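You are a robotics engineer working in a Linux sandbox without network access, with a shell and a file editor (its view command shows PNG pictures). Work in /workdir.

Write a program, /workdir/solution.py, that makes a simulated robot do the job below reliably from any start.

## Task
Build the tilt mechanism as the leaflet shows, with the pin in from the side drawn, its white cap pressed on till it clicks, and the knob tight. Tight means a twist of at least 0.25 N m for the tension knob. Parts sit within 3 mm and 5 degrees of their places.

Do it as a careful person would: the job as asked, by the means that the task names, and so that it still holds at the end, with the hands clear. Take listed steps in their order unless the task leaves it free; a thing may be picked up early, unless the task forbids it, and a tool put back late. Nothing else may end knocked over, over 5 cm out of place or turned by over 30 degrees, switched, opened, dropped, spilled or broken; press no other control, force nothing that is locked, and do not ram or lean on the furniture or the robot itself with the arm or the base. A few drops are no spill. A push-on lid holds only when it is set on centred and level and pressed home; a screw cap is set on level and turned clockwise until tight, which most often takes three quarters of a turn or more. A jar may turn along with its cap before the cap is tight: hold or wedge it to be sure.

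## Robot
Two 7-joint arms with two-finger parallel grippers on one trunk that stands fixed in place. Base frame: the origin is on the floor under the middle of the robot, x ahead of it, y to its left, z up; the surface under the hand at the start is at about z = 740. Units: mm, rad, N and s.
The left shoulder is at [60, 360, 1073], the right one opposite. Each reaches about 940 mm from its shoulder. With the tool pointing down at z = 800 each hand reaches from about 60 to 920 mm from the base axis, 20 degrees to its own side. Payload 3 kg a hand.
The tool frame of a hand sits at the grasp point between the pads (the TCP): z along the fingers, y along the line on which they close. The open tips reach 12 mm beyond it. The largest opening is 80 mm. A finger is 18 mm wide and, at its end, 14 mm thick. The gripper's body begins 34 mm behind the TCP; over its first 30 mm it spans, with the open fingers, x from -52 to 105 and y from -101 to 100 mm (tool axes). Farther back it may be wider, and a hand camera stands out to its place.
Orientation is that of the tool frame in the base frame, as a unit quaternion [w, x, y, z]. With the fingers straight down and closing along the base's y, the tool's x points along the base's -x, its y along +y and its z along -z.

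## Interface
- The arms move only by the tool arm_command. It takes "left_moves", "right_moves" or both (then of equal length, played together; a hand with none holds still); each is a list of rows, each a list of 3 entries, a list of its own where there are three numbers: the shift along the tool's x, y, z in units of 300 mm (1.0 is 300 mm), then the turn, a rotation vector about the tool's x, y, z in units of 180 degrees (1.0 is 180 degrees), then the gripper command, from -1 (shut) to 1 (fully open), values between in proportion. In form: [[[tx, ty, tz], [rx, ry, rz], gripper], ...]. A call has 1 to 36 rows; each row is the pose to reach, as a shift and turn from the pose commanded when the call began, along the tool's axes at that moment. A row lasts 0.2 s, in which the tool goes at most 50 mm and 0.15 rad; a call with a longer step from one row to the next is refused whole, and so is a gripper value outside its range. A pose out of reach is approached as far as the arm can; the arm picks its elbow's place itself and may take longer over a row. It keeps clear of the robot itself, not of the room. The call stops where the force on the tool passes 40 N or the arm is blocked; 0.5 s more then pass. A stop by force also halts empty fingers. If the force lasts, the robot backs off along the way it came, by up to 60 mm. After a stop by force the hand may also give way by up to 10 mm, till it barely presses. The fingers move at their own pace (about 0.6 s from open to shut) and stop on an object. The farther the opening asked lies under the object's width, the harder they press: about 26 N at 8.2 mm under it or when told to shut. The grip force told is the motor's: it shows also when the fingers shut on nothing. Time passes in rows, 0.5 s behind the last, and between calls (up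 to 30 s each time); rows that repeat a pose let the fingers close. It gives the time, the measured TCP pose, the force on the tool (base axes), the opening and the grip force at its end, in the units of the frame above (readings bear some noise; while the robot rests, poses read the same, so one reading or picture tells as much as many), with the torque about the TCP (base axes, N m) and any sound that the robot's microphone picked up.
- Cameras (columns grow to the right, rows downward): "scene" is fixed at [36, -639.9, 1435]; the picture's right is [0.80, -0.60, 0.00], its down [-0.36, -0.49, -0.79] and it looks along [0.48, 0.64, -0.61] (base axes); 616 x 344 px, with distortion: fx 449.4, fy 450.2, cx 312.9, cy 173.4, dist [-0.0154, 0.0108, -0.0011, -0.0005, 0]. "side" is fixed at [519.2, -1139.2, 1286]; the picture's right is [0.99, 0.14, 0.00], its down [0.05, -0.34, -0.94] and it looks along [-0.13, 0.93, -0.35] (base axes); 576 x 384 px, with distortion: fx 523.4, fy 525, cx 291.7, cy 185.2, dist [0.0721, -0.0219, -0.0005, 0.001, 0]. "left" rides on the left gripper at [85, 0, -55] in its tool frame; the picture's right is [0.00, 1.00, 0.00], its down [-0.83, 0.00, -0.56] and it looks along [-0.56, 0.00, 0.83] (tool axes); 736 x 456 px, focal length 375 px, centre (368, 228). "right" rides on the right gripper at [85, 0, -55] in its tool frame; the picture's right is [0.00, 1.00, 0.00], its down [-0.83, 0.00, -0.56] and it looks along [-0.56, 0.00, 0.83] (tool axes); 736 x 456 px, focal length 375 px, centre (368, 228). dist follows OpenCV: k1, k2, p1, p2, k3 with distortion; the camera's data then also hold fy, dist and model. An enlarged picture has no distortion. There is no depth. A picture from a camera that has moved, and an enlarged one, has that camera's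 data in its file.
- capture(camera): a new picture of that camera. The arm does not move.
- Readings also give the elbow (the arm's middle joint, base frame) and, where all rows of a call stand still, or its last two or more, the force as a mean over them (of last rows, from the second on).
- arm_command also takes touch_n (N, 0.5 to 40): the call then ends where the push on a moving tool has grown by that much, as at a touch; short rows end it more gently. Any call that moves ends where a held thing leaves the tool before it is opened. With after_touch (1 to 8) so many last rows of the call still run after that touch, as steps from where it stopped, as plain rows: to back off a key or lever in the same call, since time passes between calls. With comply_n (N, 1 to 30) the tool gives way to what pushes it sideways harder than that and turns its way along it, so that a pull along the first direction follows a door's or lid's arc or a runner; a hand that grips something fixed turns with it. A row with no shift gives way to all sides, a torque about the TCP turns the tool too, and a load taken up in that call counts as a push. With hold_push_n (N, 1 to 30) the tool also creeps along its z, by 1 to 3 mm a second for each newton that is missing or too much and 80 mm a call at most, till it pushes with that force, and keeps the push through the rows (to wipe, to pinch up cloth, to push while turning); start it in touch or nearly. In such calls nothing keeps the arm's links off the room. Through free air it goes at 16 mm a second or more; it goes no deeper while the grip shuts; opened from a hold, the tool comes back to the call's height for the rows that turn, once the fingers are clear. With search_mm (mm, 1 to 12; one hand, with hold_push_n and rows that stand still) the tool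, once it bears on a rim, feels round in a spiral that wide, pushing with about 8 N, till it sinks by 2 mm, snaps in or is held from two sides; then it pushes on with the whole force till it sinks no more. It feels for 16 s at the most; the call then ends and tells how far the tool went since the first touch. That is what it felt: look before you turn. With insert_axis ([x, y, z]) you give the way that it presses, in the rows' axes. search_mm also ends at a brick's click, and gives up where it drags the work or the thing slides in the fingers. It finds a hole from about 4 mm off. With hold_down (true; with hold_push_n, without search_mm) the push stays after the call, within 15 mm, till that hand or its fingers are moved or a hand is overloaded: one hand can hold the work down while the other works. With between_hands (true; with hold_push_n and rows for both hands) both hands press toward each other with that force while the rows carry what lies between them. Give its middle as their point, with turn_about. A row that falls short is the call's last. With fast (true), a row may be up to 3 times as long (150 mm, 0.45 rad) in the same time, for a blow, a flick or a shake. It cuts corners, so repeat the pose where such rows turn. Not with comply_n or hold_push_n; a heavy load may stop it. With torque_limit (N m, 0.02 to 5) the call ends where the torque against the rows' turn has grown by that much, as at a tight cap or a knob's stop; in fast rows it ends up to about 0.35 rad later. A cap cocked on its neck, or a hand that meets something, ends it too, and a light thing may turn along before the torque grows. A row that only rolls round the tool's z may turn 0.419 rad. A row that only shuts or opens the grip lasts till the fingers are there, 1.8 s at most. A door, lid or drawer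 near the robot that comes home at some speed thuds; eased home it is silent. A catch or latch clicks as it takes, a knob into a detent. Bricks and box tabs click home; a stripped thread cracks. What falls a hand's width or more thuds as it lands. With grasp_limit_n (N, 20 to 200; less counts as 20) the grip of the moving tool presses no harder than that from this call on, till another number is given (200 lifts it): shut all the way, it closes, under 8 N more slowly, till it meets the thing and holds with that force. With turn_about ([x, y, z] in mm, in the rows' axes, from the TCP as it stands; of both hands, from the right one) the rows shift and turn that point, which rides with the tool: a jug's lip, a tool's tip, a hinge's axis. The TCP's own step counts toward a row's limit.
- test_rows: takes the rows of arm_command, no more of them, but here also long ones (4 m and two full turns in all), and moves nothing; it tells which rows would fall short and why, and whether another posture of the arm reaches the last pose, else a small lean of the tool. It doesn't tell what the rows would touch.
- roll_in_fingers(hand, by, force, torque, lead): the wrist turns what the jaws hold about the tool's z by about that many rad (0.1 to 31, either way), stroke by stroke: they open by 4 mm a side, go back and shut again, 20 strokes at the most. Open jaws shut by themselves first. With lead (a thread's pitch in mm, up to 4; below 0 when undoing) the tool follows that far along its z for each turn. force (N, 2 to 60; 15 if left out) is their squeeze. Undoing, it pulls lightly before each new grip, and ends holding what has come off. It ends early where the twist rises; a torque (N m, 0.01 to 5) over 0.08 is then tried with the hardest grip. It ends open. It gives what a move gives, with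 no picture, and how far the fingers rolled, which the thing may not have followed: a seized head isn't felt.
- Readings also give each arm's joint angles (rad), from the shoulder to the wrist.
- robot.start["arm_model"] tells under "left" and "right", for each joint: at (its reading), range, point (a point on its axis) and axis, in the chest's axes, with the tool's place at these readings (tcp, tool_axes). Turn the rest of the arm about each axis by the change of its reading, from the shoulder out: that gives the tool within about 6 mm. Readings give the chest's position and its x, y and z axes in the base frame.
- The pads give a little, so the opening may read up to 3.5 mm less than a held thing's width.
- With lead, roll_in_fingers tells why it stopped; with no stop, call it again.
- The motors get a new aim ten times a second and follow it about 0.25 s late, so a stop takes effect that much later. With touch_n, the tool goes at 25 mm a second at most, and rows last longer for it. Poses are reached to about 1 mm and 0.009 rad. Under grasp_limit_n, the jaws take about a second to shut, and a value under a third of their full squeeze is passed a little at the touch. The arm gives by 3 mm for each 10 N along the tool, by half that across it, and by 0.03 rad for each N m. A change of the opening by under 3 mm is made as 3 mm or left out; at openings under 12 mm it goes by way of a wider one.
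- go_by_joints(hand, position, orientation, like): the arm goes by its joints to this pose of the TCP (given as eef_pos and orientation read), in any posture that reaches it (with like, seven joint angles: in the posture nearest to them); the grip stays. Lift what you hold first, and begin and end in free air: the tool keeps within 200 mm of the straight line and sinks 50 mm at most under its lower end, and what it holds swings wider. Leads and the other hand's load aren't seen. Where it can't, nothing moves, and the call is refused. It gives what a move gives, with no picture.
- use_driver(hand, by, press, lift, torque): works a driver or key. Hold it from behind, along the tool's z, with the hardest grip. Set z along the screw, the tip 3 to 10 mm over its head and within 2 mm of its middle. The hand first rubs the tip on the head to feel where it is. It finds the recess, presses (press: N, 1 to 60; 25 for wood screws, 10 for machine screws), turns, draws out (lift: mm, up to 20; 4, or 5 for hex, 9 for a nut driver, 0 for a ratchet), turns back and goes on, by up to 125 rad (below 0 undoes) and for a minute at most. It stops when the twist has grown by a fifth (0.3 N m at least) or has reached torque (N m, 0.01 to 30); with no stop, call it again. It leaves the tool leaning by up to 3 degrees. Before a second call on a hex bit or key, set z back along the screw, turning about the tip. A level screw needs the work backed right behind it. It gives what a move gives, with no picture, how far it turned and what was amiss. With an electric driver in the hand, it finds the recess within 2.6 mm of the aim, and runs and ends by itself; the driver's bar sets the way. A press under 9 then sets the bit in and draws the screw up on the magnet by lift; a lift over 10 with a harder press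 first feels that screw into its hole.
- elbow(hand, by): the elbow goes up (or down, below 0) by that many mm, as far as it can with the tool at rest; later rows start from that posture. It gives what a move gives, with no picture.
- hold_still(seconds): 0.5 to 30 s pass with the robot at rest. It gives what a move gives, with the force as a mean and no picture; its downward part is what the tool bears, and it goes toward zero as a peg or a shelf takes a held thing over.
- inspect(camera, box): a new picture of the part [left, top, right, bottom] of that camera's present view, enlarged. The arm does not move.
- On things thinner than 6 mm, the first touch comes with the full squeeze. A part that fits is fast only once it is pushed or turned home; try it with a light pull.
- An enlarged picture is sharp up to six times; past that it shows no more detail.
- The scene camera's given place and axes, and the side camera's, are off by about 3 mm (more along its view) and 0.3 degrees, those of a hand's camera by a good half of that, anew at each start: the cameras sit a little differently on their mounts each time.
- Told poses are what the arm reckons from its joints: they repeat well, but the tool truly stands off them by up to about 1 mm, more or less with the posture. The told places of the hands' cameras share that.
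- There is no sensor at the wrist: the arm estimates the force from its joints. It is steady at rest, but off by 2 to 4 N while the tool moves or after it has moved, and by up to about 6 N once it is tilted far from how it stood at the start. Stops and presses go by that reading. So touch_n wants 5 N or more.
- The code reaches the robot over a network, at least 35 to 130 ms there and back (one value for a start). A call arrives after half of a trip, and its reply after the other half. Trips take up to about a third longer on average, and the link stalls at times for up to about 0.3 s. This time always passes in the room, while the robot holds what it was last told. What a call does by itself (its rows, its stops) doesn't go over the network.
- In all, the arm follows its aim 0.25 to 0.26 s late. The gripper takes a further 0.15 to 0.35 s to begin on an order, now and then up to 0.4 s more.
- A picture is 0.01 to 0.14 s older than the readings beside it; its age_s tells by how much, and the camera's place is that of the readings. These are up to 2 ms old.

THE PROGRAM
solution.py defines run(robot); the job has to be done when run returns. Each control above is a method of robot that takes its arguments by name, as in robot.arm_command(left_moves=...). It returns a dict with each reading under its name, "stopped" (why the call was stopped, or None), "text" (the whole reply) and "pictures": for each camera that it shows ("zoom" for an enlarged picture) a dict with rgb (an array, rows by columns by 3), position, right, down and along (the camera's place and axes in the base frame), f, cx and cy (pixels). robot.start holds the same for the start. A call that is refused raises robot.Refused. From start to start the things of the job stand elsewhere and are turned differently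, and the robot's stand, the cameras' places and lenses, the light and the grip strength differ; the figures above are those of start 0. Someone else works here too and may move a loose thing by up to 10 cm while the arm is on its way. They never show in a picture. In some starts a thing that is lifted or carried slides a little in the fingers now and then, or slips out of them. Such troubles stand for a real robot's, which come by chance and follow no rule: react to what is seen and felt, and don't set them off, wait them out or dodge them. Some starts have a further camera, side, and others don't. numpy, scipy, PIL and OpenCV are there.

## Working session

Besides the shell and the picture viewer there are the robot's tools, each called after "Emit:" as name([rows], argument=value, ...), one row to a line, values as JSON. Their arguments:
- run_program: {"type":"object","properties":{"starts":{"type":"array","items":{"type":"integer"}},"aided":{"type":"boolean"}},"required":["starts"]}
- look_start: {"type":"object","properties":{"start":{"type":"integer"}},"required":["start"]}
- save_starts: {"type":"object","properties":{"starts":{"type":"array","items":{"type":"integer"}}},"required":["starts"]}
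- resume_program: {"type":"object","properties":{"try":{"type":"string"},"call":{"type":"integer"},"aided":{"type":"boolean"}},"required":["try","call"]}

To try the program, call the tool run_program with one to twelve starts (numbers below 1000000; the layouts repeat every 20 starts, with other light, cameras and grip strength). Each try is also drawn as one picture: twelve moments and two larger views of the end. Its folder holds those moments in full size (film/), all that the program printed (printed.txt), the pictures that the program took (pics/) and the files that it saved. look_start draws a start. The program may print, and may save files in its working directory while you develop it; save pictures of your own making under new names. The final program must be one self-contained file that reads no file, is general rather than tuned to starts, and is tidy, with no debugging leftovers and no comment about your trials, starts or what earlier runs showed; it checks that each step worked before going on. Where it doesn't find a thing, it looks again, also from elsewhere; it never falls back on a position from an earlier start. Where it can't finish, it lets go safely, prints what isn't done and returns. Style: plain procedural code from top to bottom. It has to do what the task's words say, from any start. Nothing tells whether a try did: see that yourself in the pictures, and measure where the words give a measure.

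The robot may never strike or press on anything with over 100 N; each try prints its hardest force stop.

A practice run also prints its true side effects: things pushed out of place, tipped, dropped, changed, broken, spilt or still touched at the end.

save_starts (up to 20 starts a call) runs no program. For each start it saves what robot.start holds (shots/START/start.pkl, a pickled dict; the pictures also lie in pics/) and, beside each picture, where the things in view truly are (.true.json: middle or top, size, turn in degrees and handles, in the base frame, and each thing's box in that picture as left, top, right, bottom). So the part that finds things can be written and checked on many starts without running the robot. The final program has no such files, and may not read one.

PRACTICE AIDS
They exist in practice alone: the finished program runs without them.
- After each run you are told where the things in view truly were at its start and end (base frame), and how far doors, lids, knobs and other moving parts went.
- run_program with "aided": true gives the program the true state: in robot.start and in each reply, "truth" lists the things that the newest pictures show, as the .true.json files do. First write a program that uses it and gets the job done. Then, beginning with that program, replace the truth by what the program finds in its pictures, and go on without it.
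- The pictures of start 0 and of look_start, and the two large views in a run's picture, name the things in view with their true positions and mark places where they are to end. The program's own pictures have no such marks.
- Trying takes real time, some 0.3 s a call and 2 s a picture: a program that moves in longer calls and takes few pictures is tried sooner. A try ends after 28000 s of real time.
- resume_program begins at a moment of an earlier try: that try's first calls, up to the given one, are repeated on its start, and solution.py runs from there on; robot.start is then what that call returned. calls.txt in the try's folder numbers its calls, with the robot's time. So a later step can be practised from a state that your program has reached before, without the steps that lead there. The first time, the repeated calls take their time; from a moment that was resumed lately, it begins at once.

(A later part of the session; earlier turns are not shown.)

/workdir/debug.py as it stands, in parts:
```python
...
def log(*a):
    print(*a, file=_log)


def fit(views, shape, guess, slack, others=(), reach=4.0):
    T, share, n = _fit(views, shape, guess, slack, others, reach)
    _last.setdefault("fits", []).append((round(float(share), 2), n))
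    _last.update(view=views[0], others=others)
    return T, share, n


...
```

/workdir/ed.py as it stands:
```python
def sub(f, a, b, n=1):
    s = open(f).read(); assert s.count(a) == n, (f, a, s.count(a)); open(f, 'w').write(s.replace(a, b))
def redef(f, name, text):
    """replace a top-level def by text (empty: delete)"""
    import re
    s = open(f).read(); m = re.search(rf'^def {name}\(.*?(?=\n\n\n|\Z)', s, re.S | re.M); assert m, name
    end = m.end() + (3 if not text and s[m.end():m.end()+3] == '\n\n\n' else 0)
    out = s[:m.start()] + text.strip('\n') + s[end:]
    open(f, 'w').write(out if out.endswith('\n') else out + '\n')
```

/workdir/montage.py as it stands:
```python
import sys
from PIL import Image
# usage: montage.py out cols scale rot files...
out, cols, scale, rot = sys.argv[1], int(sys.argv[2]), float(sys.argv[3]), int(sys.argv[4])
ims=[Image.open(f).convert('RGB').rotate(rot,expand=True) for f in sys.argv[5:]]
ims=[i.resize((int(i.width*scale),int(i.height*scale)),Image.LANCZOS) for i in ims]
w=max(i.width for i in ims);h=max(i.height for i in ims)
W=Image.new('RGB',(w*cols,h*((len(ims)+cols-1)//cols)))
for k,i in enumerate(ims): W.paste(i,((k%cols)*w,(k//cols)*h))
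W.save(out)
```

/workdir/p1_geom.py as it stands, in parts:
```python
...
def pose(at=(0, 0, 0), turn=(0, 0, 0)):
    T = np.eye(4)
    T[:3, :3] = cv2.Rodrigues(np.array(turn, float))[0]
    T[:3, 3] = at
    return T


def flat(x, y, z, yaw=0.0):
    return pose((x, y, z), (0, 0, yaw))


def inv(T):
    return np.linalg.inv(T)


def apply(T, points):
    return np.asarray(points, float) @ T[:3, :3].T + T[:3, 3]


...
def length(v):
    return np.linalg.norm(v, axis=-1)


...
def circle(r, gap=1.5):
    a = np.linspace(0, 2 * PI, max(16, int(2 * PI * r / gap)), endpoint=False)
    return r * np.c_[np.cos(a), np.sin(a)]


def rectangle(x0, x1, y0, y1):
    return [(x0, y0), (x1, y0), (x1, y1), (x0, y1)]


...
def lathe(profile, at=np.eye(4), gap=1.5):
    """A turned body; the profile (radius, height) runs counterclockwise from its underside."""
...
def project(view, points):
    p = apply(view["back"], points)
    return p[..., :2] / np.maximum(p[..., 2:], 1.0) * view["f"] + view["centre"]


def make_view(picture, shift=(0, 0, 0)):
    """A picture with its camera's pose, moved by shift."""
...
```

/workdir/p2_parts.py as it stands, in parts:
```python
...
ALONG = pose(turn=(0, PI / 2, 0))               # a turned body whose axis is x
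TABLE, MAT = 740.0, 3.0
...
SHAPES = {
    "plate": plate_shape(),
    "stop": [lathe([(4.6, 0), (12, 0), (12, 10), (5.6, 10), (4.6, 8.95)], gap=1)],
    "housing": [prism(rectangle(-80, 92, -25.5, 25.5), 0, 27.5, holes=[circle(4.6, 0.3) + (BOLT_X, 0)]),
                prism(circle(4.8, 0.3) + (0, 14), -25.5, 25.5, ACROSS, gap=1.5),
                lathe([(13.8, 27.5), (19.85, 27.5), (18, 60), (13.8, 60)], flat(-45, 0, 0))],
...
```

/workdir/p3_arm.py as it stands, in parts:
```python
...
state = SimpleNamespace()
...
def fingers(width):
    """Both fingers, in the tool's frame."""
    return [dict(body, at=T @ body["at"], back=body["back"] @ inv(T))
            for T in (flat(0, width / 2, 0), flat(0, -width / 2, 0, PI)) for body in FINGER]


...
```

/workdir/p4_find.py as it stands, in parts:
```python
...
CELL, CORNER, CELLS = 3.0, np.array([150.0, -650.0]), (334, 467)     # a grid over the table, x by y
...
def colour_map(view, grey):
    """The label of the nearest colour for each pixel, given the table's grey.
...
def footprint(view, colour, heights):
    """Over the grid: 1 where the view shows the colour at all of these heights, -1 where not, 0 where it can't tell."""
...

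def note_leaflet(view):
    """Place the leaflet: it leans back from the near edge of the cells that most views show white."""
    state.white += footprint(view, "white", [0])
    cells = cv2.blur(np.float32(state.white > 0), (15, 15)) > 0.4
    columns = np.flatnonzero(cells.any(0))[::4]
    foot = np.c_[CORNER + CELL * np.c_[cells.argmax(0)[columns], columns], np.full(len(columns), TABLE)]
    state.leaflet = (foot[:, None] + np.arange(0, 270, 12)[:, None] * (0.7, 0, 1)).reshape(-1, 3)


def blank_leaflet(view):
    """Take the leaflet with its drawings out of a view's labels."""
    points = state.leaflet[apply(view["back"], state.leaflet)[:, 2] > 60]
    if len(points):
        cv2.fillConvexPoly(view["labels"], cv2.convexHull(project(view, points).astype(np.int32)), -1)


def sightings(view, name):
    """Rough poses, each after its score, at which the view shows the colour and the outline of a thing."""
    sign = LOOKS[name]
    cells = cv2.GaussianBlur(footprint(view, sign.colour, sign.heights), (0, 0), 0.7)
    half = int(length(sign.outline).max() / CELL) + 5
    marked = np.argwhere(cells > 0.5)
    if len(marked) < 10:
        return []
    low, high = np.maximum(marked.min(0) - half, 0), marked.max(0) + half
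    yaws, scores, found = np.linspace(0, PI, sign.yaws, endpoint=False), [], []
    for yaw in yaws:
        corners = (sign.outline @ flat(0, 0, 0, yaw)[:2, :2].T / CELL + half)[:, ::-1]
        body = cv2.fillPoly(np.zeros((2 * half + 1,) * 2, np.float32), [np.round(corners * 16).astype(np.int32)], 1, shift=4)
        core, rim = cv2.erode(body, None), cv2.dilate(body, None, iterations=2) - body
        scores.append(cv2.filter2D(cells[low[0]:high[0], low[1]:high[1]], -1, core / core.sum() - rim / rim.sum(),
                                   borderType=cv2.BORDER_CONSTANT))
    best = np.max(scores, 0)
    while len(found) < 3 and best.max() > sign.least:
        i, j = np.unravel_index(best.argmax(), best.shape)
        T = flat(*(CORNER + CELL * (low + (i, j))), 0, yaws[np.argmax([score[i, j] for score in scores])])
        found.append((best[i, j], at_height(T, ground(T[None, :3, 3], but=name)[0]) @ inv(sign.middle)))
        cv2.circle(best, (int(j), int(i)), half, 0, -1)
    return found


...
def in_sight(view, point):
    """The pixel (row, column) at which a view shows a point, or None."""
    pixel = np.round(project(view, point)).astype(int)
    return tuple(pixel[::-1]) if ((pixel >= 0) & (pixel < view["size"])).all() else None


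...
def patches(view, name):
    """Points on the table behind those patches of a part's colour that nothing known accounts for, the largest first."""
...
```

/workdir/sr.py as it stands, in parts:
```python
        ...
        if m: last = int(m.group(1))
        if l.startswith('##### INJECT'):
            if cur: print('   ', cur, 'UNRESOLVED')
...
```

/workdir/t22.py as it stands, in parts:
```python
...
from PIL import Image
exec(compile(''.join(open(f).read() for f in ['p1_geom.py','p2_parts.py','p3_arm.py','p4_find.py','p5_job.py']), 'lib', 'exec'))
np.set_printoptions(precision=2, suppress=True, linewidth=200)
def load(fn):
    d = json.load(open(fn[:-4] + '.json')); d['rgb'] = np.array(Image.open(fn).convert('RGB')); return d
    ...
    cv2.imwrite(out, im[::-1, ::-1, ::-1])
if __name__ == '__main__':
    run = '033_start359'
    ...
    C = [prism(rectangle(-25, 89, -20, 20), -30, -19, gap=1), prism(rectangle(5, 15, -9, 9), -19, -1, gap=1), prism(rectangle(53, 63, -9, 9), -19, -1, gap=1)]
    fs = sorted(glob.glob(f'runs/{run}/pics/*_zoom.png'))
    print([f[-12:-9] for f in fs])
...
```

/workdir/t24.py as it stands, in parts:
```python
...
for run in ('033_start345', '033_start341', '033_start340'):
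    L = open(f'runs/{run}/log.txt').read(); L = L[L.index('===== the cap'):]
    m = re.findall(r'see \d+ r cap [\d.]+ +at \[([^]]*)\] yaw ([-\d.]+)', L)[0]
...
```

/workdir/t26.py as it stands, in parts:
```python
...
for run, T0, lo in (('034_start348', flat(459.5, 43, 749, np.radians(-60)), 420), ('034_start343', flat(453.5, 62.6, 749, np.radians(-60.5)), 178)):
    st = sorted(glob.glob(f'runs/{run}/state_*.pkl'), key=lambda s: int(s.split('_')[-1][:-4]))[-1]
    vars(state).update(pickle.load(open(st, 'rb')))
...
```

View /workdir/runs/035_start346/film.png

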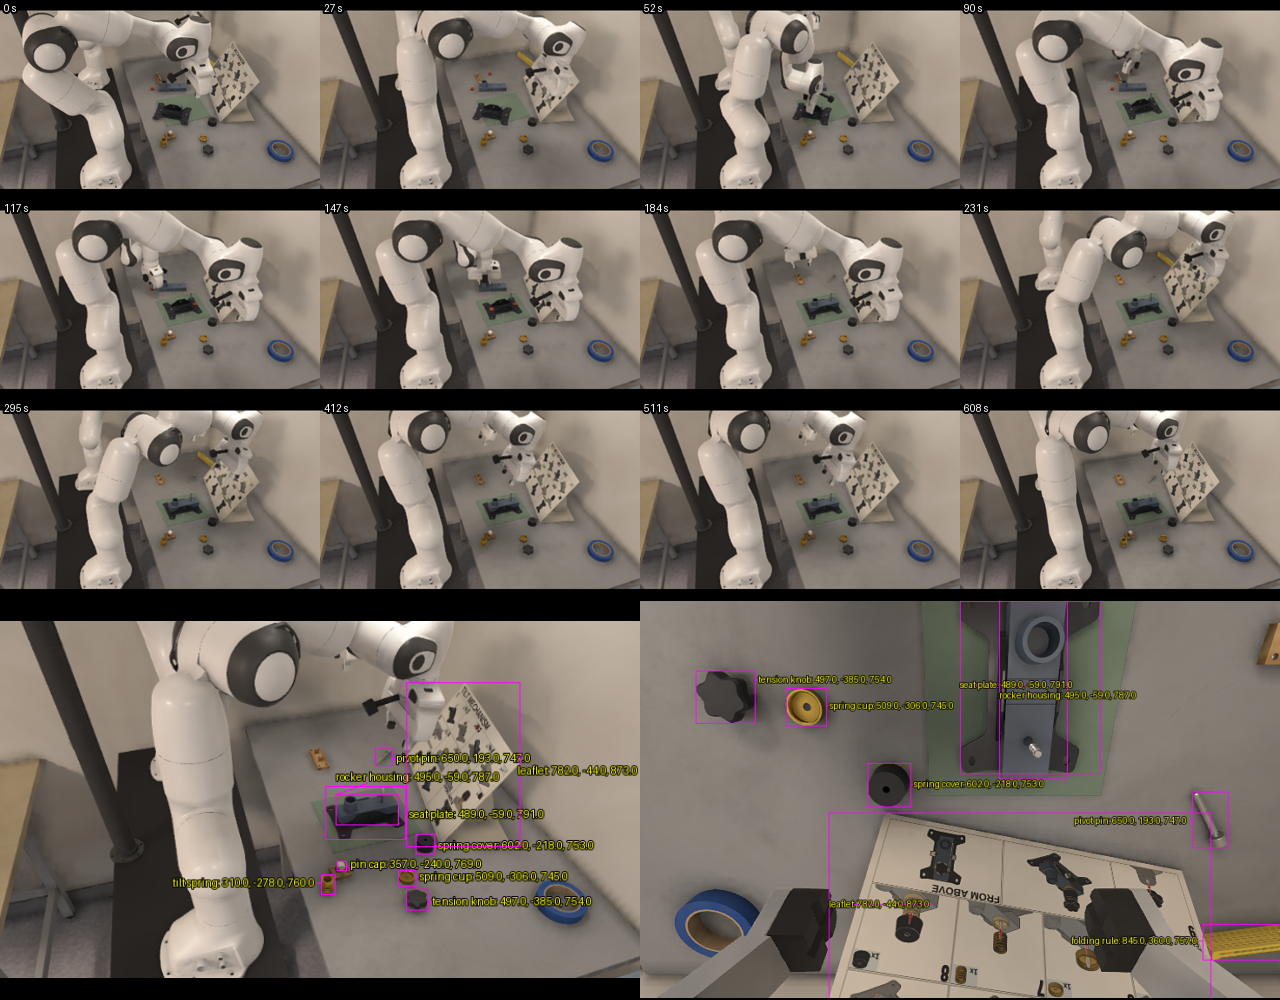

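```bash
cd /workdir && ls runs/035_start346/pics/*_left.png | tail -30 | xargs -n1 basename | tr '\n' ' '; cat > t27.py <<'EOF'
exec(open('t22.py').read().split("if __name__")[0])
run = sys.argv[1]; at = np.array(eval(sys.argv[2])); lo, hi = int(sys.argv[3]), int(sys.argv[4])
st = sorted(glob.glob(f'runs/{run}/state_*.pkl'), key=lambda s: int(s.split('_')[-1][:-4]))[-1]
vars(state).update(pickle.load(open(st, 'rb'))); state.places['pin'] = []
n = 0
for fn in sorted(glob.glob(f'runs/{run}/pics/*t.png')):
    k = int(fn.split('/')[-1].split('_')[0]); hand = 'left' if 'left' in fn else 'right'
    if not lo <= k <= hi: continue
    v = make_view(load(fn)); Tl = v['T'] @ inv(state.cameras[hand].mount); v['hand'] = [(fingers(80), Tl)]
    if not in_sight(v, at): continue
    v['labels'] = colour_map(v, state.grey[hand]); blank_leaflet(v)
    P = patches(v, 'pin'); im = (255 * (v["soft"] / 255) ** 0.7).astype(np.uint8).copy()
    im[v['labels'] < 0] //= 2
    for p in P: cv2.circle(im, tuple(project(v, p).astype(int)), 12, (255, 0, 255), 1)
    cv2.circle(im, tuple(project(v, at).astype(int)), 50, (0, 255, 0), 1)
    cv2.imwrite(f'/tmp/p{n}.jpg', im[::-1, ::-1, ::-1]); n += 1; print(fn, v['T'][:3, 3].round(), P.round().tolist())
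EOF
python t27.py 035_start346 "[650,193,747]" 60 135; python montage.py /tmp/m.jpg 2 0.9 0 /tmp/p[0-5].jpg
```

```text
040_left.png 049_left.png 085_left.png 116_left.png 143_left.png 167_left.png 188_left.png 202_left.png 211_left.png 222_left.png 233_left.png 254_left.png 271_left.png 280_left.png 292_left.png 304_left.png 314_left.png 321_left.png 337_left.png 346_left.png 358_left.png 368_left.png 378_left.png 385_left.png 402_left.png 413_left.png 423_left.png 436_left.png 444_left.png 459_left.png runs/035_start346/pics/085_left.png [478. 346. 937.] [[439.0, 242.0, 740.0], [443.0, 134.0, 740.0], [442.0, 58.0, 740.0]]
```

```bash
cd /workdir && rm /tmp/p?.jpg; python t27.py 035_start346 "[650,193,747]" 160 260; python montage.py /tmp/m.jpg 2 0.9 0 /tmp/p[0-5].jpg
```

```text
runs/035_start346/pics/167_left.png [442. 394. 894.] [[445.0, 232.0, 740.0], [446.0, 289.0, 740.0]]
runs/035_start346/pics/188_left.png [ 563.  189. 1144.] [[663.0, -182.0, 740.0]]
runs/035_start346/pics/192_right.png [ 563. -190. 1143.] [[563.0, -114.0, 740.0], [826.0, -274.0, 740.0], [688.0, -237.0, 740.0]]
runs/035_start346/pics/202_left.png [ 393.  190. 1145.] []
runs/035_start346/pics/207_right.png [ 394. -190. 1143.] []
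runs/035_start346/pics/211_left.png [ 617.  230. 1131.] []
runs/035_start346/pics/222_left.png [ 482.  320. 1145.] [[490.0, -29.0, 740.0]]
runs/035_start346/pics/233_left.png [ 322.  289. 1145.] [[512.0, -29.0, 740.0]]
runs/035_start346/pics/254_left.png [ 563.  189. 1145.] [[664.0, -182.0, 740.0], [501.0, -28.0, 740.0]]
```

View /tmp/m.jpg

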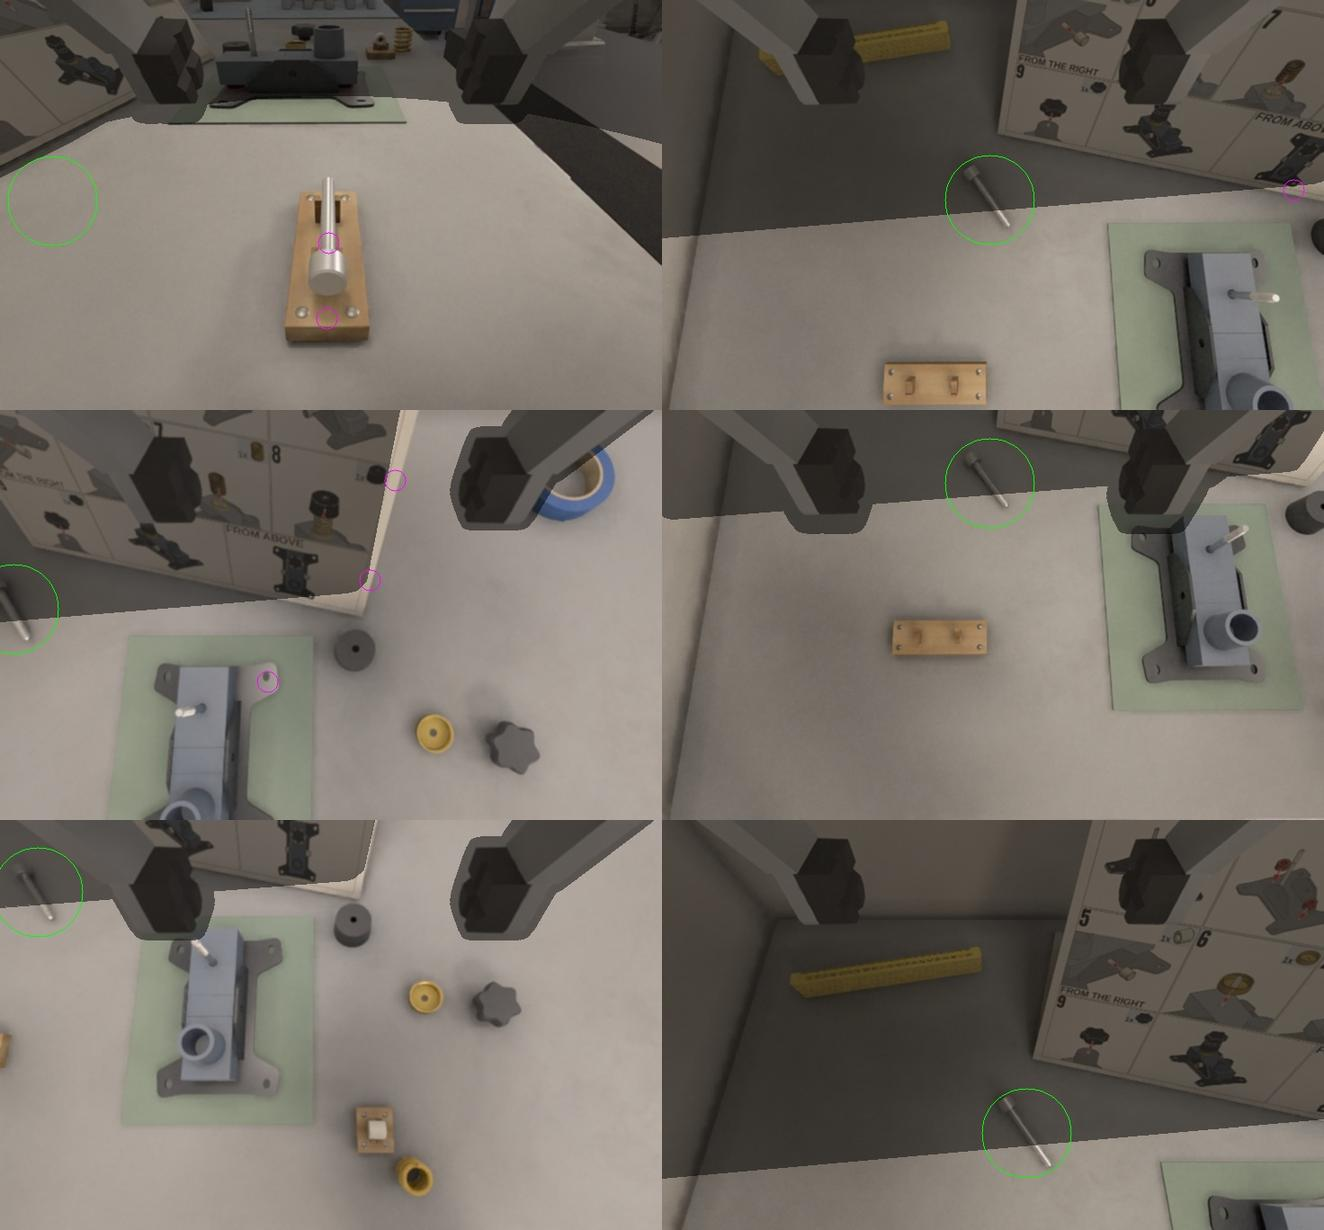

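```bash
cd /workdir && cat > t28.py <<'EOF'
exec(open('t22.py').read().split("if __name__")[0])
HEAD = [lathe([(0, -14), (8, -14), (9, -13), (9, 0), (4, 0), (4, 3), (0, 3)], ALONG, gap=1)]
rows = []
for run in sys.argv[1:]:
    st = sorted(glob.glob(f'runs/{run}/state_*.pkl'), key=lambda s: int(s.split('_')[-1][:-4]))[-1]
    vars(state).update(pickle.load(open(st, 'rb')))
    fs = sorted(glob.glob(f'runs/{run}/pics/*_zoom.png'), key=lambda f: int(f.split('/')[-1].split('_')[0]))
    L = open(f'runs/{run}/log.txt').read(); L = L[L.index('##### INJECT'):]
    for m in re.finditer(r'see (\d+) (\w) pin ([\d.]+).*?(?:up \[([^]]*)\])? at \[([^]]*)\] yaw ([-\d.]+)', L):
        n, h, share = int(m[1]), m[2], float(m[3])
        if share < 0.5: continue
        at = np.array(m[5].split(), float); ux = float(m[4].split()[0]) if m[4] else (-0.07 if abs(at[2] - 749) < 4 else 0)
        if at[2] > 790: continue
        T = flat(*at, np.radians(float(m[6]))) @ pose(turn=(0, -np.arcsin(ux), 0))
        hand = 'left' if h == 'l' else 'right'; cam = state.cameras[hand]; d = load(fs[n - 1]); v = make_view(d)
        v = make_view(d, (v['T'] @ inv(cam.mount))[:3, :3] @ cam.shift)
        T, s, cnt = fit([v], SHAPES['pin'], T, [.3, .3, .3, 0, .03, .01], (), 1.5)
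        _, hs, hn = fit([v], HEAD, T, [0] * 6, (), 1)
        print(run[-3:], n, h, '%.2f now %.2f head %.2f/%d' % (share, s, hs, hn), at.round(), 'dist %.0f' % length(v['T'][:3, 3] - at))
EOF
python t28.py 035_start346 035_start355 | cut -c1-100 | head -120
```

```text
346 53 l 0.80 now 0.70 head 0.30/67 [ 647. -206.  749.] dist 565
346 54 l 0.78 now 0.68 head 0.06/26 [ 646. -211.  749.] dist 569
346 61 l 0.65 now 0.55 head 0.25/170 [ 661. -139.  749.] dist 580
346 62 l 0.67 now 0.52 head 0.16/171 [ 667. -113.  749.] dist 569
346 63 l 0.67 now 0.51 head 0.15/171 [ 667. -113.  749.] dist 569
346 72 l 0.56 now 0.29 head 0.19/145 [526.  -1. 768.] dist 497
346 74 r 0.58 now 0.41 head 0.11/162 [ 621. -227.  755.] dist 422
346 75 r 0.59 now 0.59 head 0.28/180 [ 649. -226.  767.] dist 421
346 77 l 0.63 now 0.19 head 0.26/176 [524. -15. 756.] dist 534
346 78 l 0.58 now 0.23 head 0.27/163 [432. -15. 756.] dist 506
346 79 l 0.62 now 0.50 head 0.24/164 [433. -15. 756.] dist 506
346 87 l 0.85 now 0.76 head 0.33/55 [ 647. -206.  749.] dist 565
346 88 l 0.78 now 0.69 head 0.12/27 [ 646. -209.  749.] dist 567
346 89 l 0.56 now 0.55 head 0.21/136 [534.  -1. 788.] dist 404
346 90 l 0.57 now 0.38 head 0.22/133 [444.  -4. 782.] dist 426
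346 94 r 0.52 now 0.42 head 0.28/151 [ 665. -135.  749.] dist 409
346 95 r 0.57 now 0.48 head 0.31/156 [ 649. -206.  749.] dist 403
346 96 r 0.51 now 0.41 head 0.17/156 [ 649. -206.  749.] dist 403
346 98 l 0.67 now 0.56 head 0.29/171 [ 660. -142.  749.] dist 582
346 99 l 0.65 now 0.56 head 0.27/170 [ 661. -137.  749.] dist 580
346 100 l 0.66 now 0.55 head 0.26/171 [ 661. -138.  749.] dist 580
346 105 r 0.50 now 0.40 head 0.30/135 [ 654. -207.  749.] dist 385
346 106 r 0.51 now 0.42 head 0.29/159 [ 667. -150.  749.] dist 394
346 111 l 0.58 now 0.33 head 0.19/145 [528. -11. 756.] dist 512
346 115 r 0.65 now 0.64 head 0.33/146 [ 641. -231.  786.] dist 399
346 117 l 0.61 now 0.20 head 0.22/175 [525. -15. 756.] dist 533
346 118 l 0.62 now 0.52 head 0.17/164 [444. -15. 756.] dist 508
346 119 l 0.66 now 0.54 head 0.20/164 [444. -19. 752.] dist 513
346 123 l 0.52 now 0.45 head 0.18/157 [546. -86. 786.] dist 250
346 124 l 0.50 now 0.43 head 0.19/158 [545. -85. 787.] dist 249
346 126 l 0.82 now 0.73 head 0.41/56 [ 647. -207.  749.] dist 565
346 127 l 0.75 now 0.65 head 0.12/34 [ 646. -210.  749.] dist 568
346 128 l 0.56 now 0.56 head 0.20/143 [532.  -4. 781.] dist 411
346 129 l 0.56 now 0.57 head 0.22/154 [449.  -0. 789.] dist 416
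346 134 r 0.56 now 0.45 head 0.24/161 [ 649. -206.  749.] dist 403
346 135 r 0.53 now 0.44 head 0.22/147 [ 649. -206.  749.] dist 403
346 137 l 0.65 now 0.56 head 0.29/164 [ 660. -144.  749.] dist 583
346 138 l 0.65 now 0.55 head 0.21/171 [ 665. -120.  749.] dist 572
346 139 l 0.65 now 0.55 head 0.25/171 [ 665. -120.  749.] dist 572
346 149 l 0.62 now 0.48 head 0.20/152 [430. -18. 752.] dist 519
346 154 l 0.56 now 0.15 head 0.17/176 [518. -15. 756.] dist 531
346 155 l 0.62 now 0.52 head 0.19/164 [440. -15. 756.] dist 507
346 156 l 0.65 now 0.51 head 0.24/162 [441. -18. 752.] dist 512
346 160 l 0.56 now 0.06 head 0.05/149 [616. -99. 749.] dist 334
346 161 l 0.54 now 0.25 head 0.05/159 [610. -97. 752.] dist 327
346 163 l 0.82 now 0.73 head 0.30/70 [ 647. -205.  749.] dist 565
346 164 l 0.72 now 0.62 head 0.16/36 [ 646. -209.  749.] dist 568
346 165 l 0.58 now 0.58 head 0.27/135 [532.  -3. 784.] dist 409
346 166 l 0.57 now 0.57 head 0.21/136 [529.  -0. 789.] dist 403
346 171 r 0.51 now 0.40 head 0.21/151 [ 665. -134.  749.] dist 410
346 172 r 0.51 now 0.40 head 0.10/164 [ 671. -106.  749.] dist 416
346 173 r 0.51 now 0.41 head 0.09/139 [ 658. -169.  749.] dist 405
346 175 l 0.64 now 0.54 head 0.24/171 [ 662. -134.  749.] dist 578
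346 176 l 0.65 now 0.55 head 0.26/170 [ 659. -145.  749.] dist 583
346 177 l 0.66 now 0.57 head 0.29/170 [ 659. -147.  749.] dist 583
346 188 l 0.58 now 0.46 head 0.22/158 [444. -16. 752.] dist 518
346 191 r 0.56 now 0.40 head 0.10/167 [ 621. -227.  753.] dist 423
346 192 r 0.56 now 0.54 head 0.31/176 [ 638. -227.  765.] dist 418
346 193 r 0.59 now 0.59 head 0.32/180 [ 638. -227.  764.] dist 419
346 195 l 0.57 now 0.19 head 0.20/176 [519. -14. 756.] dist 530
346 196 l 0.56 now 0.21 head 0.16/163 [430. -15. 756.] dist 504
346 197 l 0.60 now 0.48 head 0.23/164 [428. -15. 756.] dist 504
346 199 l 0.61 now 0.52 head 0.37/171 [679. -94. 749.] dist 457
346 200 l 0.57 now 0.48 head 0.31/170 [679. -93. 749.] dist 457
346 209 l 0.63 now 0.53 head 0.23/179 [ 652. -185.  749.] dist 532
346 210 l 0.63 now 0.53 head 0.23/175 [ 657. -164.  749.] dist 521
346 211 l 0.57 now 0.35 head 0.18/174 [ 657. -163.  749.] dist 521
346 218 r 0.63 now 0.52 head 0.12/152 [ 660. -141.  749.] dist 429
346 219 r 0.65 now 0.54 head 0.11/148 [ 666. -115.  749.] dist 432
346 220 r 0.64 now 0.54 head 0.15/136 [ 652. -178.  749.] dist 428
355 48 l 0.64 now 0.54 head 0.24/165 [754. -20. 749.] dist 484
355 49 l 0.57 now 0.45 head 0.20/161 [760.   5. 749.] dist 476
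355 50 l 0.51 now 0.46 head 0.20/162 [758.   8. 753.] dist 471
355 56 r 0.50 now 0.40 head 0.64/178 [874. -28. 749.] dist 525
355 57 r 0.57 now 0.46 head 0.70/178 [876. -24. 749.] dist 528
355 58 r 0.50 now 0.38 head 0.61/179 [876. -24. 749.] dist 528
355 61 l 0.51 now 0.41 head 0.26/153 [361. 304. 749.] dist 410
355 62 l 0.54 now 0.44 head 0.25/157 [361. 303. 749.] dist 410
355 70 l 0.62 now 0.51 head 0.60/164 [817. -84. 749.] dist 531
355 71 l 0.62 now 0.52 head 0.60/164 [816. -84. 749.] dist 530
355 72 l 0.57 now 0.48 head 0.54/164 [817. -85. 749.] dist 532
355 73 l 0.64 now 0.53 head 0.25/181 [747. -57. 749.] dist 493
355 74 l 0.65 now 0.55 head 0.23/181 [741. -86. 749.] dist 508
355 75 l 0.63 now 0.53 head 0.23/181 [741. -86. 749.] dist 508
355 80 r 0.54 now 0.44 head 0.29/173 [769. -14. 749.] dist 236
355 81 r 0.53 now 0.41 head 0.25/173 [769. -15. 749.] dist 235
355 85 r 0.64 now 0.55 head 0.60/163 [890. -22. 749.] dist 537
355 86 r 0.64 now 0.56 head 0.61/164 [891. -22. 749.] dist 537
355 87 r 0.66 now 0.56 head 0.62/164 [892. -22. 749.] dist 538
355 92 r 0.52 now 0.39 head 0.37/167 [896. -18. 749.] dist 542
355 93 r 0.55 now 0.44 head 0.40/168 [895. -24. 749.] dist 540
355 94 r 0.51 now 0.42 head 0.36/168 [895. -24. 749.] dist 540
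355 96 r 0.54 now 0.41 head 0.65/177 [881. -26. 749.] dist 530
355 97 r 0.50 now 0.40 head 0.57/178 [878. -27. 749.] dist 528
355 101 l 0.55 now 0.46 head 0.29/158 [360. 304. 749.] dist 411
355 109 l 0.59 now 0.52 head 0.56/163 [822. -83. 749.] dist 533
355 110 l 0.54 now 0.48 head 0.62/163 [812. -68. 768.] dist 506
355 111 l 0.64 now 0.54 head 0.26/181 [751. -56. 749.] dist 493
355 112 l 0.64 now 0.54 head 0.21/181 [746. -83. 749.] dist 508
355 113 l 0.63 now 0.54 head 0.22/181 [746. -83. 749.] dist 508
355 120 r 0.65 now 0.51 head 0.54/163 [898. -23. 749.] dist 541
355 121 r 0.60 now 0.59 head 0.65/164 [881. -32. 772.] dist 511
355 123 l 0.55 now 0.46 head 0.23/171 [339. 320. 749.] dist 418
355 124 l 0.85 now 0.74 head 0.64/159 [350. 312. 749.] dist 414
355 125 l 0.89 now 0.79 head 0.73/160 [350. 312. 749.] dist 414
355 126 l 0.73 now 0.63 head 0.69/157 [350. 312. 749.] dist 181
355 128 l 0.93 now 0.82 head 0.87/162 [350. 312. 749.] dist 104
355 129 l 0.85 now 0.84 head 0.91/161 [418. -20. 772.] dist 82
355 130 l 0.83 now 0.73 head 0.81/162 [418. -22. 749.] dist 184
355 132 l 0.99 now 0.89 head 0.89/161 [417. -22. 749.] dist 126
355 134 l 0.73 now 0.63 head 0.51/160 [650. 236. 749.] dist 405
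355 135 l 0.76 now 0.65 head 0.47/159 [650. 236. 749.] dist 405
355 136 l 0.71 now 0.62 head 0.52/162 [650. 236. 749.] dist 405
355 137 l 0.97 now 0.86 head 0.90/162 [650. 237. 749.] dist 182
355 139 l 1.00 now 0.90 head 0.96/161 [650. 237. 749.] dist 126
355 141 l 0.90 now 0.91 head 0.80/177 [548. 351. 762.] dist 413
355 142 l 0.89 now 0.89 head 0.75/177 [548. 350. 764.] dist 411
355 143 l 0.93 now 0.93 head 0.02/12 [548. 352. 764.] dist 142
355 145 l 0.92 now 0.92 head 0.77/177 [548. 352. 762.] dist 413
355 146 l 0.87 now 0.88 head 0.75/177 [548. 351. 764.] dist 411
```

```bash
cd /workdir && rm /tmp/p?.jpg; python t27.py 035_start355 "[800,0,747]" 150 200; python montage.py /tmp/m.jpg 2 0.7 0 /tmp/p[0-3].jpg; cat > t29.py <<'EOF'
import glob, pickle, numpy as np, cv2, sys
runs = sorted(glob.glob('runs/03[2345]_*')); W = 200; im = np.full((6 * 220, 7 * 260, 3), 255, np.uint8)
for k, r in enumerate(runs[:42]):
    st = sorted(glob.glob(f'{r}/state_*.pkl'), key=lambda s: int(s.split('_')[-1][:-4]))[1]
    s = pickle.load(open(st, 'rb')); w = s['white']; mat = s['places']['mat'][0][:3, 3]
    t = np.dstack([np.clip(128 + 40 * w, 0, 255)] * 3).astype(np.uint8); L = s['leaflet']
    for x, y, _ in L[L[:, 2] < 741]: cv2.circle(t, (int((y + 650) / 3), int((x - 150) / 3)), 3, (0, 0, 255), -1)
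    cv2.circle(t, (int((mat[1] + 650) / 3), int((mat[0] - 150) / 3)), 8, (0, 255, 0), -1)
    t = cv2.resize(t[::-1, ::-1], (256, 183)); cv2.putText(t, r[-7:], (3, 175), 0, .5, (255, 0, 0), 1)
    im[k // 7 * 190:k // 7 * 190 + 183, k % 7 * 260:k % 7 * 260 + 256] = t
cv2.imwrite('/tmp/w.jpg', im[:1140])
EOF
python t29.py
```

```text
runs/035_start355/pics/164_left.png [542. 495. 892.] [[547.0, 339.0, 740.0]]
runs/035_start355/pics/185_left.png [ 564.  190. 1144.] [[547.0, 364.0, 740.0], [912.0, 414.0, 740.0], [929.0, -47.0, 740.0]]
runs/035_start355/pics/194_right.png [ 562. -190. 1143.] [[918.0, -394.0, 740.0]]
```

View /tmp/w.jpg

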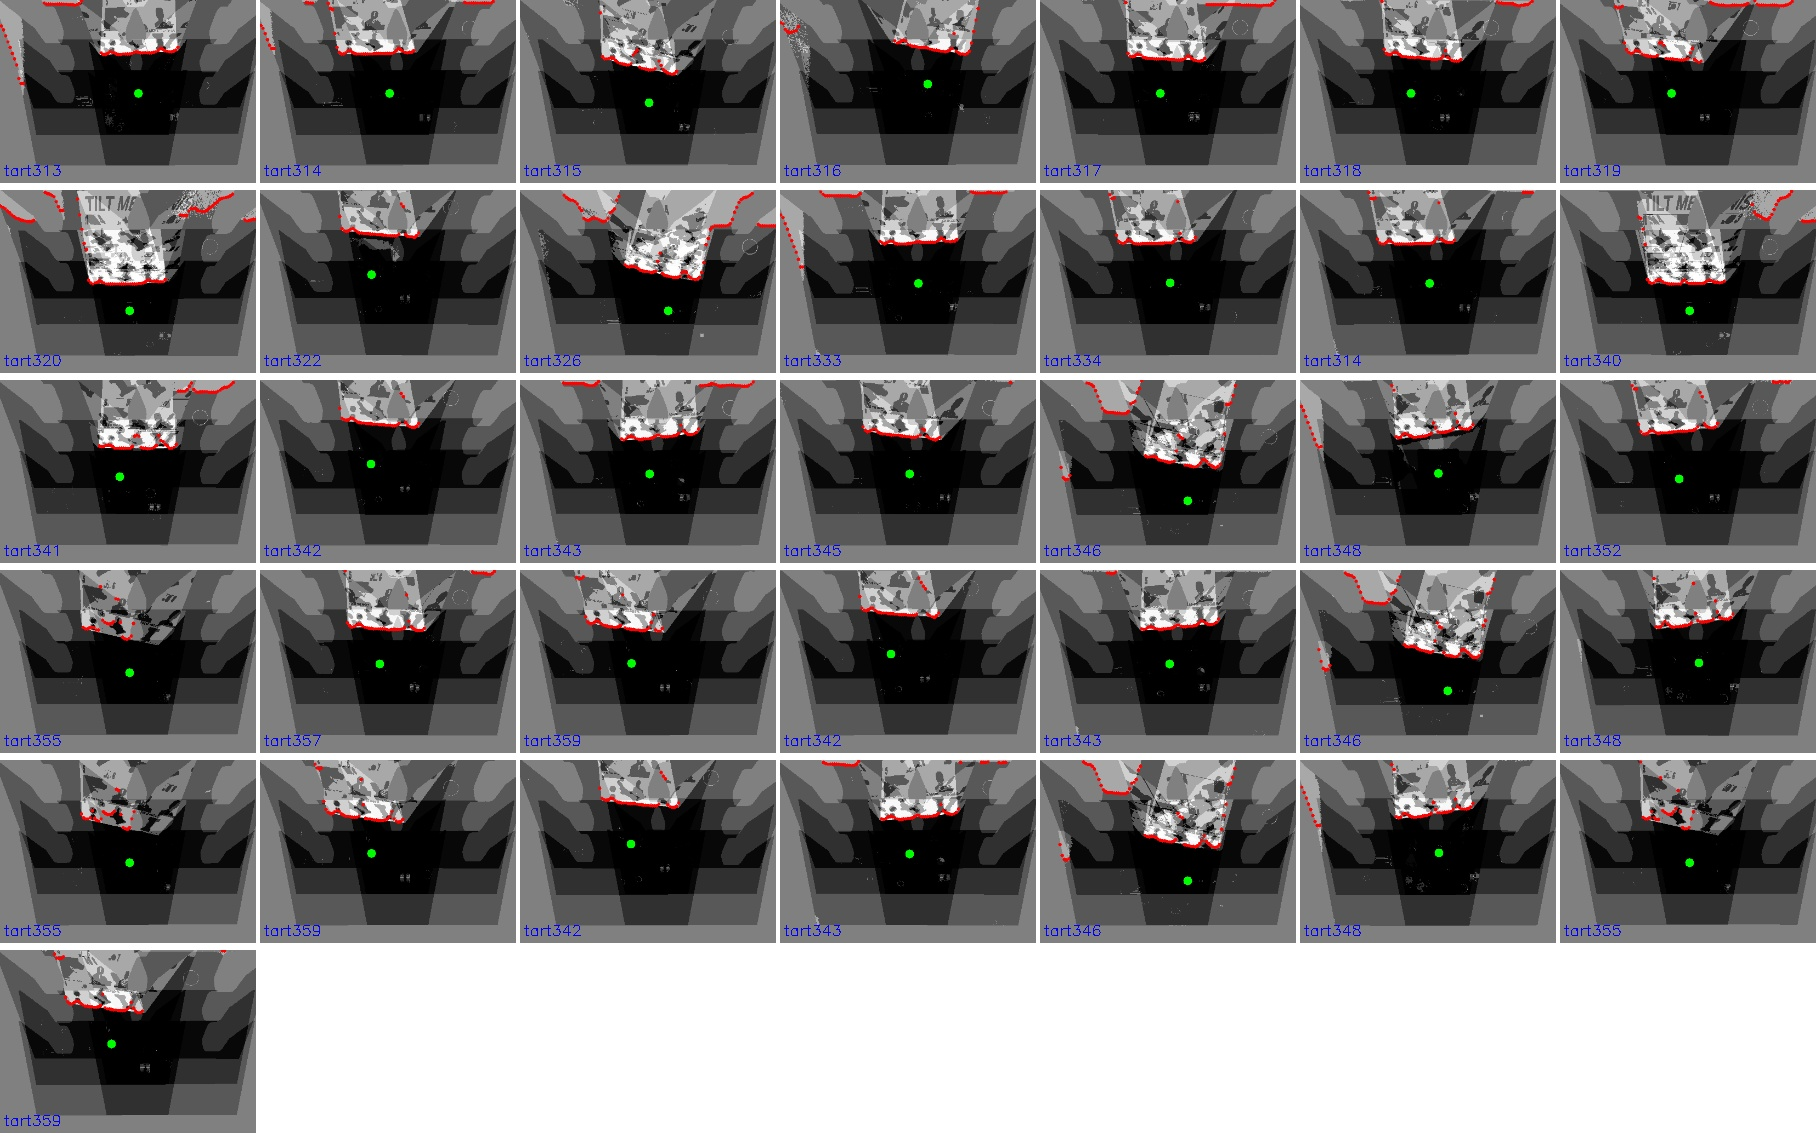

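```bash
cd /workdir && python - <<'EOF'
import json, glob
for k in (0, 6, 15):
    for f in glob.glob(f'shots/{k}/pics/*.true.json'):
        d = json.load(open(f)); d = d if isinstance(d, list) else d.get('things', d)
        t = [x for x in d if 'leaflet' in str(x)]
        if t: print(k, t); break
EOF
python - <<'EOF'
import sys; sys.path.insert(0, '/workdir')
import os; os.chdir('/workdir')
from ed import *
redef('p4_find.py', 'note_leaflet', '''
def stencil(outline, yaw, half):
    """An outline, turned by yaw and filled in, on a square of the grid with so many cells to each side."""
    corners = (np.array(outline) @ flat(0, 0, 0, yaw)[:2, :2].T / CELL + half)[:, ::-1]
    return cv2.fillPoly(np.zeros((2 * half + 1,) * 2, np.float32), [np.round(corners * 16).astype(np.int32)], 1, shift=4)


def note_leaflet(view):
    """Place the leaflet, ahead of the robot: it leans back from the line that has the most white behind it
    and the least before and beside it."""
    state.white += footprint(view, "white", [0]) > 0
    sheet, round_it, yaws = rectangle(0, 60, -212, 212), rectangle(-45, 60, -250, 250), np.arange(-0.5, 0.5, 0.03)
    scores = np.array([cv2.filter2D(np.minimum(state.white, 2), -1, 2 * stencil(sheet, yaw, 90) - stencil(round_it, yaw, 90))
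                       for yaw in yaws])
    scores[..., np.abs(CORNER[1] + CELL * np.arange(CELLS[1])) > 260] = 0
    k, *cell = np.unravel_index(scores.argmax(), scores.shape)
    face = [(0.68 * z, y, z) for z in range(0, 270, 12) for y in range(-222, 223, 12)]
    state.leaflet = apply(flat(*(CORNER + CELL * np.array(cell)), TABLE, yaws[k]), face)
''')
redef('p4_find.py', 'blank_leaflet', '''
def blank_leaflet(view):
    """Take the leaflet with its drawings out of a view's labels."""
    points = state.leaflet[apply(view["back"], state.leaflet)[:, 2] > 60]
    if len(points):
        line = cv2.convexHull(project(view, points).astype(np.int32))
        cv2.polylines(cv2.fillConvexPoly(view["labels"], line, -1), [line], True, -1, 10)
''')
sub('p4_find.py', '''        corners = (sign.outline @ flat(0, 0, 0, yaw)[:2, :2].T / CELL + half)[:, ::-1]
        body = cv2.fillPoly(np.zeros((2 * half + 1,) * 2, np.float32), [np.round(corners * 16).astype(np.int32)], 1, shift=4)
''', '''        body = stencil(sign.outline, yaw, half)
''')
EOF
cat > t29.py <<'EOF'
exec(open('t22.py').read().split("if __name__")[0])
truth = {}
for k in range(20):
    for f in glob.glob(f'shots/{k}/pics/*.true.json'):
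        d = json.load(open(f)); d = d if isinstance(d, list) else d.get('things', d)
        for x in d:
            if 'leaflet' in str(x): truth[k] = x
for run in sorted(glob.glob('runs/03[0-35]_*')):
    st = sorted(glob.glob(f'{run}/state_*.pkl'), key=lambda s: int(s.split('_')[-1][:-4]))[1]
    vars(state).update(pickle.load(open(st, 'rb'))); state.white = np.zeros(CELLS); out = []
    t = truth.get(int(run.split('start')[1]) % 20)
    if t is None: continue
    fs = [f for f in sorted(glob.glob(f'{run}/pics/*t.png')) if abs(json.load(open(f[:-4] + '.json'))['position'][2] - 1138) < 10 and abs(json.load(open(f[:-4] + '.json'))['along'][1]) < .02][:12]
    seen = set()
    for fn in fs:
        hand = 'left' if 'left' in fn else 'right'; v = make_view(load(fn)); key = tuple((v['T'][:3, 3] / 30).round())
        if key in seen or len(seen) == 6: continue
        seen.add(key); v['hand'] = [(fingers(80), v['T'] @ inv(state.cameras[hand].mount))]
        v['labels'] = colour_map(v, state.grey[hand]); note_leaflet(v); L = state.leaflet
        mid = [x for x in t.values() if isinstance(x, list) and len(x) == 3][0]; turn = [x for x in t.values() if isinstance(x, float)][0]
        d = L[37] - L[0]; out.append('%4.0f %4.0f %3.0f' % (*(L.mean(0) - mid)[:2], np.degrees(np.arctan2(-d[0], d[1])) - turn - 90))
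    print(run[5:], ' | '.join(out))
EOF
time python t29.py
```

```text
0 [{'name': 'leaflet', 'centre': [733.0, 52.0, 873.0], 'size': [420.0, 193.0, 265.0], 'yaw': -90.0, 'tilt': 0, 'foot_top_z': [740.0, 1005.0], 'box': [402, 105, 515, 279]}]
6 [{'name': 'leaflet', 'centre': [782.0, -44.0, 873.0], 'size': [420.0, 193.0, 265.0], 'yaw': -102.0, 'tilt': 0, 'foot_top_z': [740.0, 1005.0], 'box': [411, 104, 517, 285]}]
15 [{'name': 'leaflet', 'centre': [875.0, 73.0, 873.0], 'size': [420.0, 193.0, 265.0], 'yaw': -103.0, 'tilt': 0, 'foot_top_z': [740.0, 1005.0], 'box': [249, 68, 429, 222]}]
030_start301   -6   -4  -3 |   -3    1  -1 |   -3    1  -1 |   -3    1  -1 |   -3    1  -1 |   -3    1  -1
030_start304   -4   -7  -1 |   -1   -1  -1 |   -1   -1  -1 |   -1   -1  -1 |   -1   -7  -1 |   -1   -4  -1
030_start311   -4   -4  -2 |   -4   -4  -2 |   -4   -1  -0 |   -4   -1  -0 |   -4    2  -0 |   -4    2  -0
031_start41    3   13   1 |   -0   -5  -1 |   -3    1  -1 |   -3    1  -1 |   -3    1  -1 |   -3   -2  -1
031_start44    2   -8   1 |    2   -4  -1 |   -1   -1  -1 |   -1   -1  -1 |   -1   -1  -1 |   -1   -1  -1
032_start313   -9  167  -1 |   -3    2  -1 |   -3    2  -1 |   -3    2  -1 |   -3   -1  -1 |   -3    2  -1
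032_start314   -1   45   0 |   -1    9   0 |   -1    9   0 |   -1    9   0 |   -1    3  -1 |   -4    3  -1
032_start315   -4   -3   2 |   -4   -3   2 |   -4   -3   2 |   -4   -3   2 |   -4   -3   2 |   -4    0   2
032_start317    5   89   0 |   -1    8   0 |   -1    8   0 |   -1    8   0 |   -1   -1   0 |   -1    2   0
032_start318    5  110   0 |   -4    5   0 |   -4    5   0 |   -4    5   0 |   -4    8   0 |   -4    5   0
032_start320   -1   64   1 |   -1    4   1 |   -1    4   1 |   -1    4   1 |   -1    4   1 |   -1    4   1
032_start326   -4    0   1 |   -1    6   1 |   -4   -3   1 |   -4   -3   1 |   -4    0   1 |   -4    0   1
032_start333   -9  173  -1 |   -0   -4  -1 |   -0   -4  -1 |   -0   -4  -1 |   -0   -4  -1 |   -0   -4  -1
032_start334   -4   72   0 |   -1    9   0 |   -1    9   0 |   -1    9   0 |   -1    6   0 |   -1    9   0
033_start314   -1   39   0 |   -1    9   0 |   -1    9   0 |   -1    9   0 |   -1    3  -1 |   -4    3  -1
033_start340   -1   58   2 |   -1    7   1 |   -1    7   1 |   -1    7   1 |   -4    7   1 |   -4    7   1
033_start341   -0   -5  -1 |   -3   -2  -1 |   -3   -2  -1 |   -3   -2  -1 |   -0   -2  -1 |   -3   -2  -1
033_start346    6   26   4 |    2   15   1 |    3   20   4 |   -1    3   1 |   -1    3   1 |   -1    6   1
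033_start355   29  144   2 |   29  144   2 |   29  144   2 |   29  144   2 |  -16  -63   2 |  -16  -63   2
033_start357    2   89   0 |   -4    2   0 |   -4    2   0 |   -4    2   0 |   -4   -1   0 |   -4   -1   0
035_start346    6   26   4 |    2   15   1 |    3   20   4 |   -1    3   1 |   -1    3   1 |   -1    3   1
035_start355   29  144   2 |   29  141   2 |   29  144   2 |   29  144   2 |  -16  -63   2 |  -16  -63   2
real	0m42.694s
user	0m40.895s
sys	0m1.831s
```

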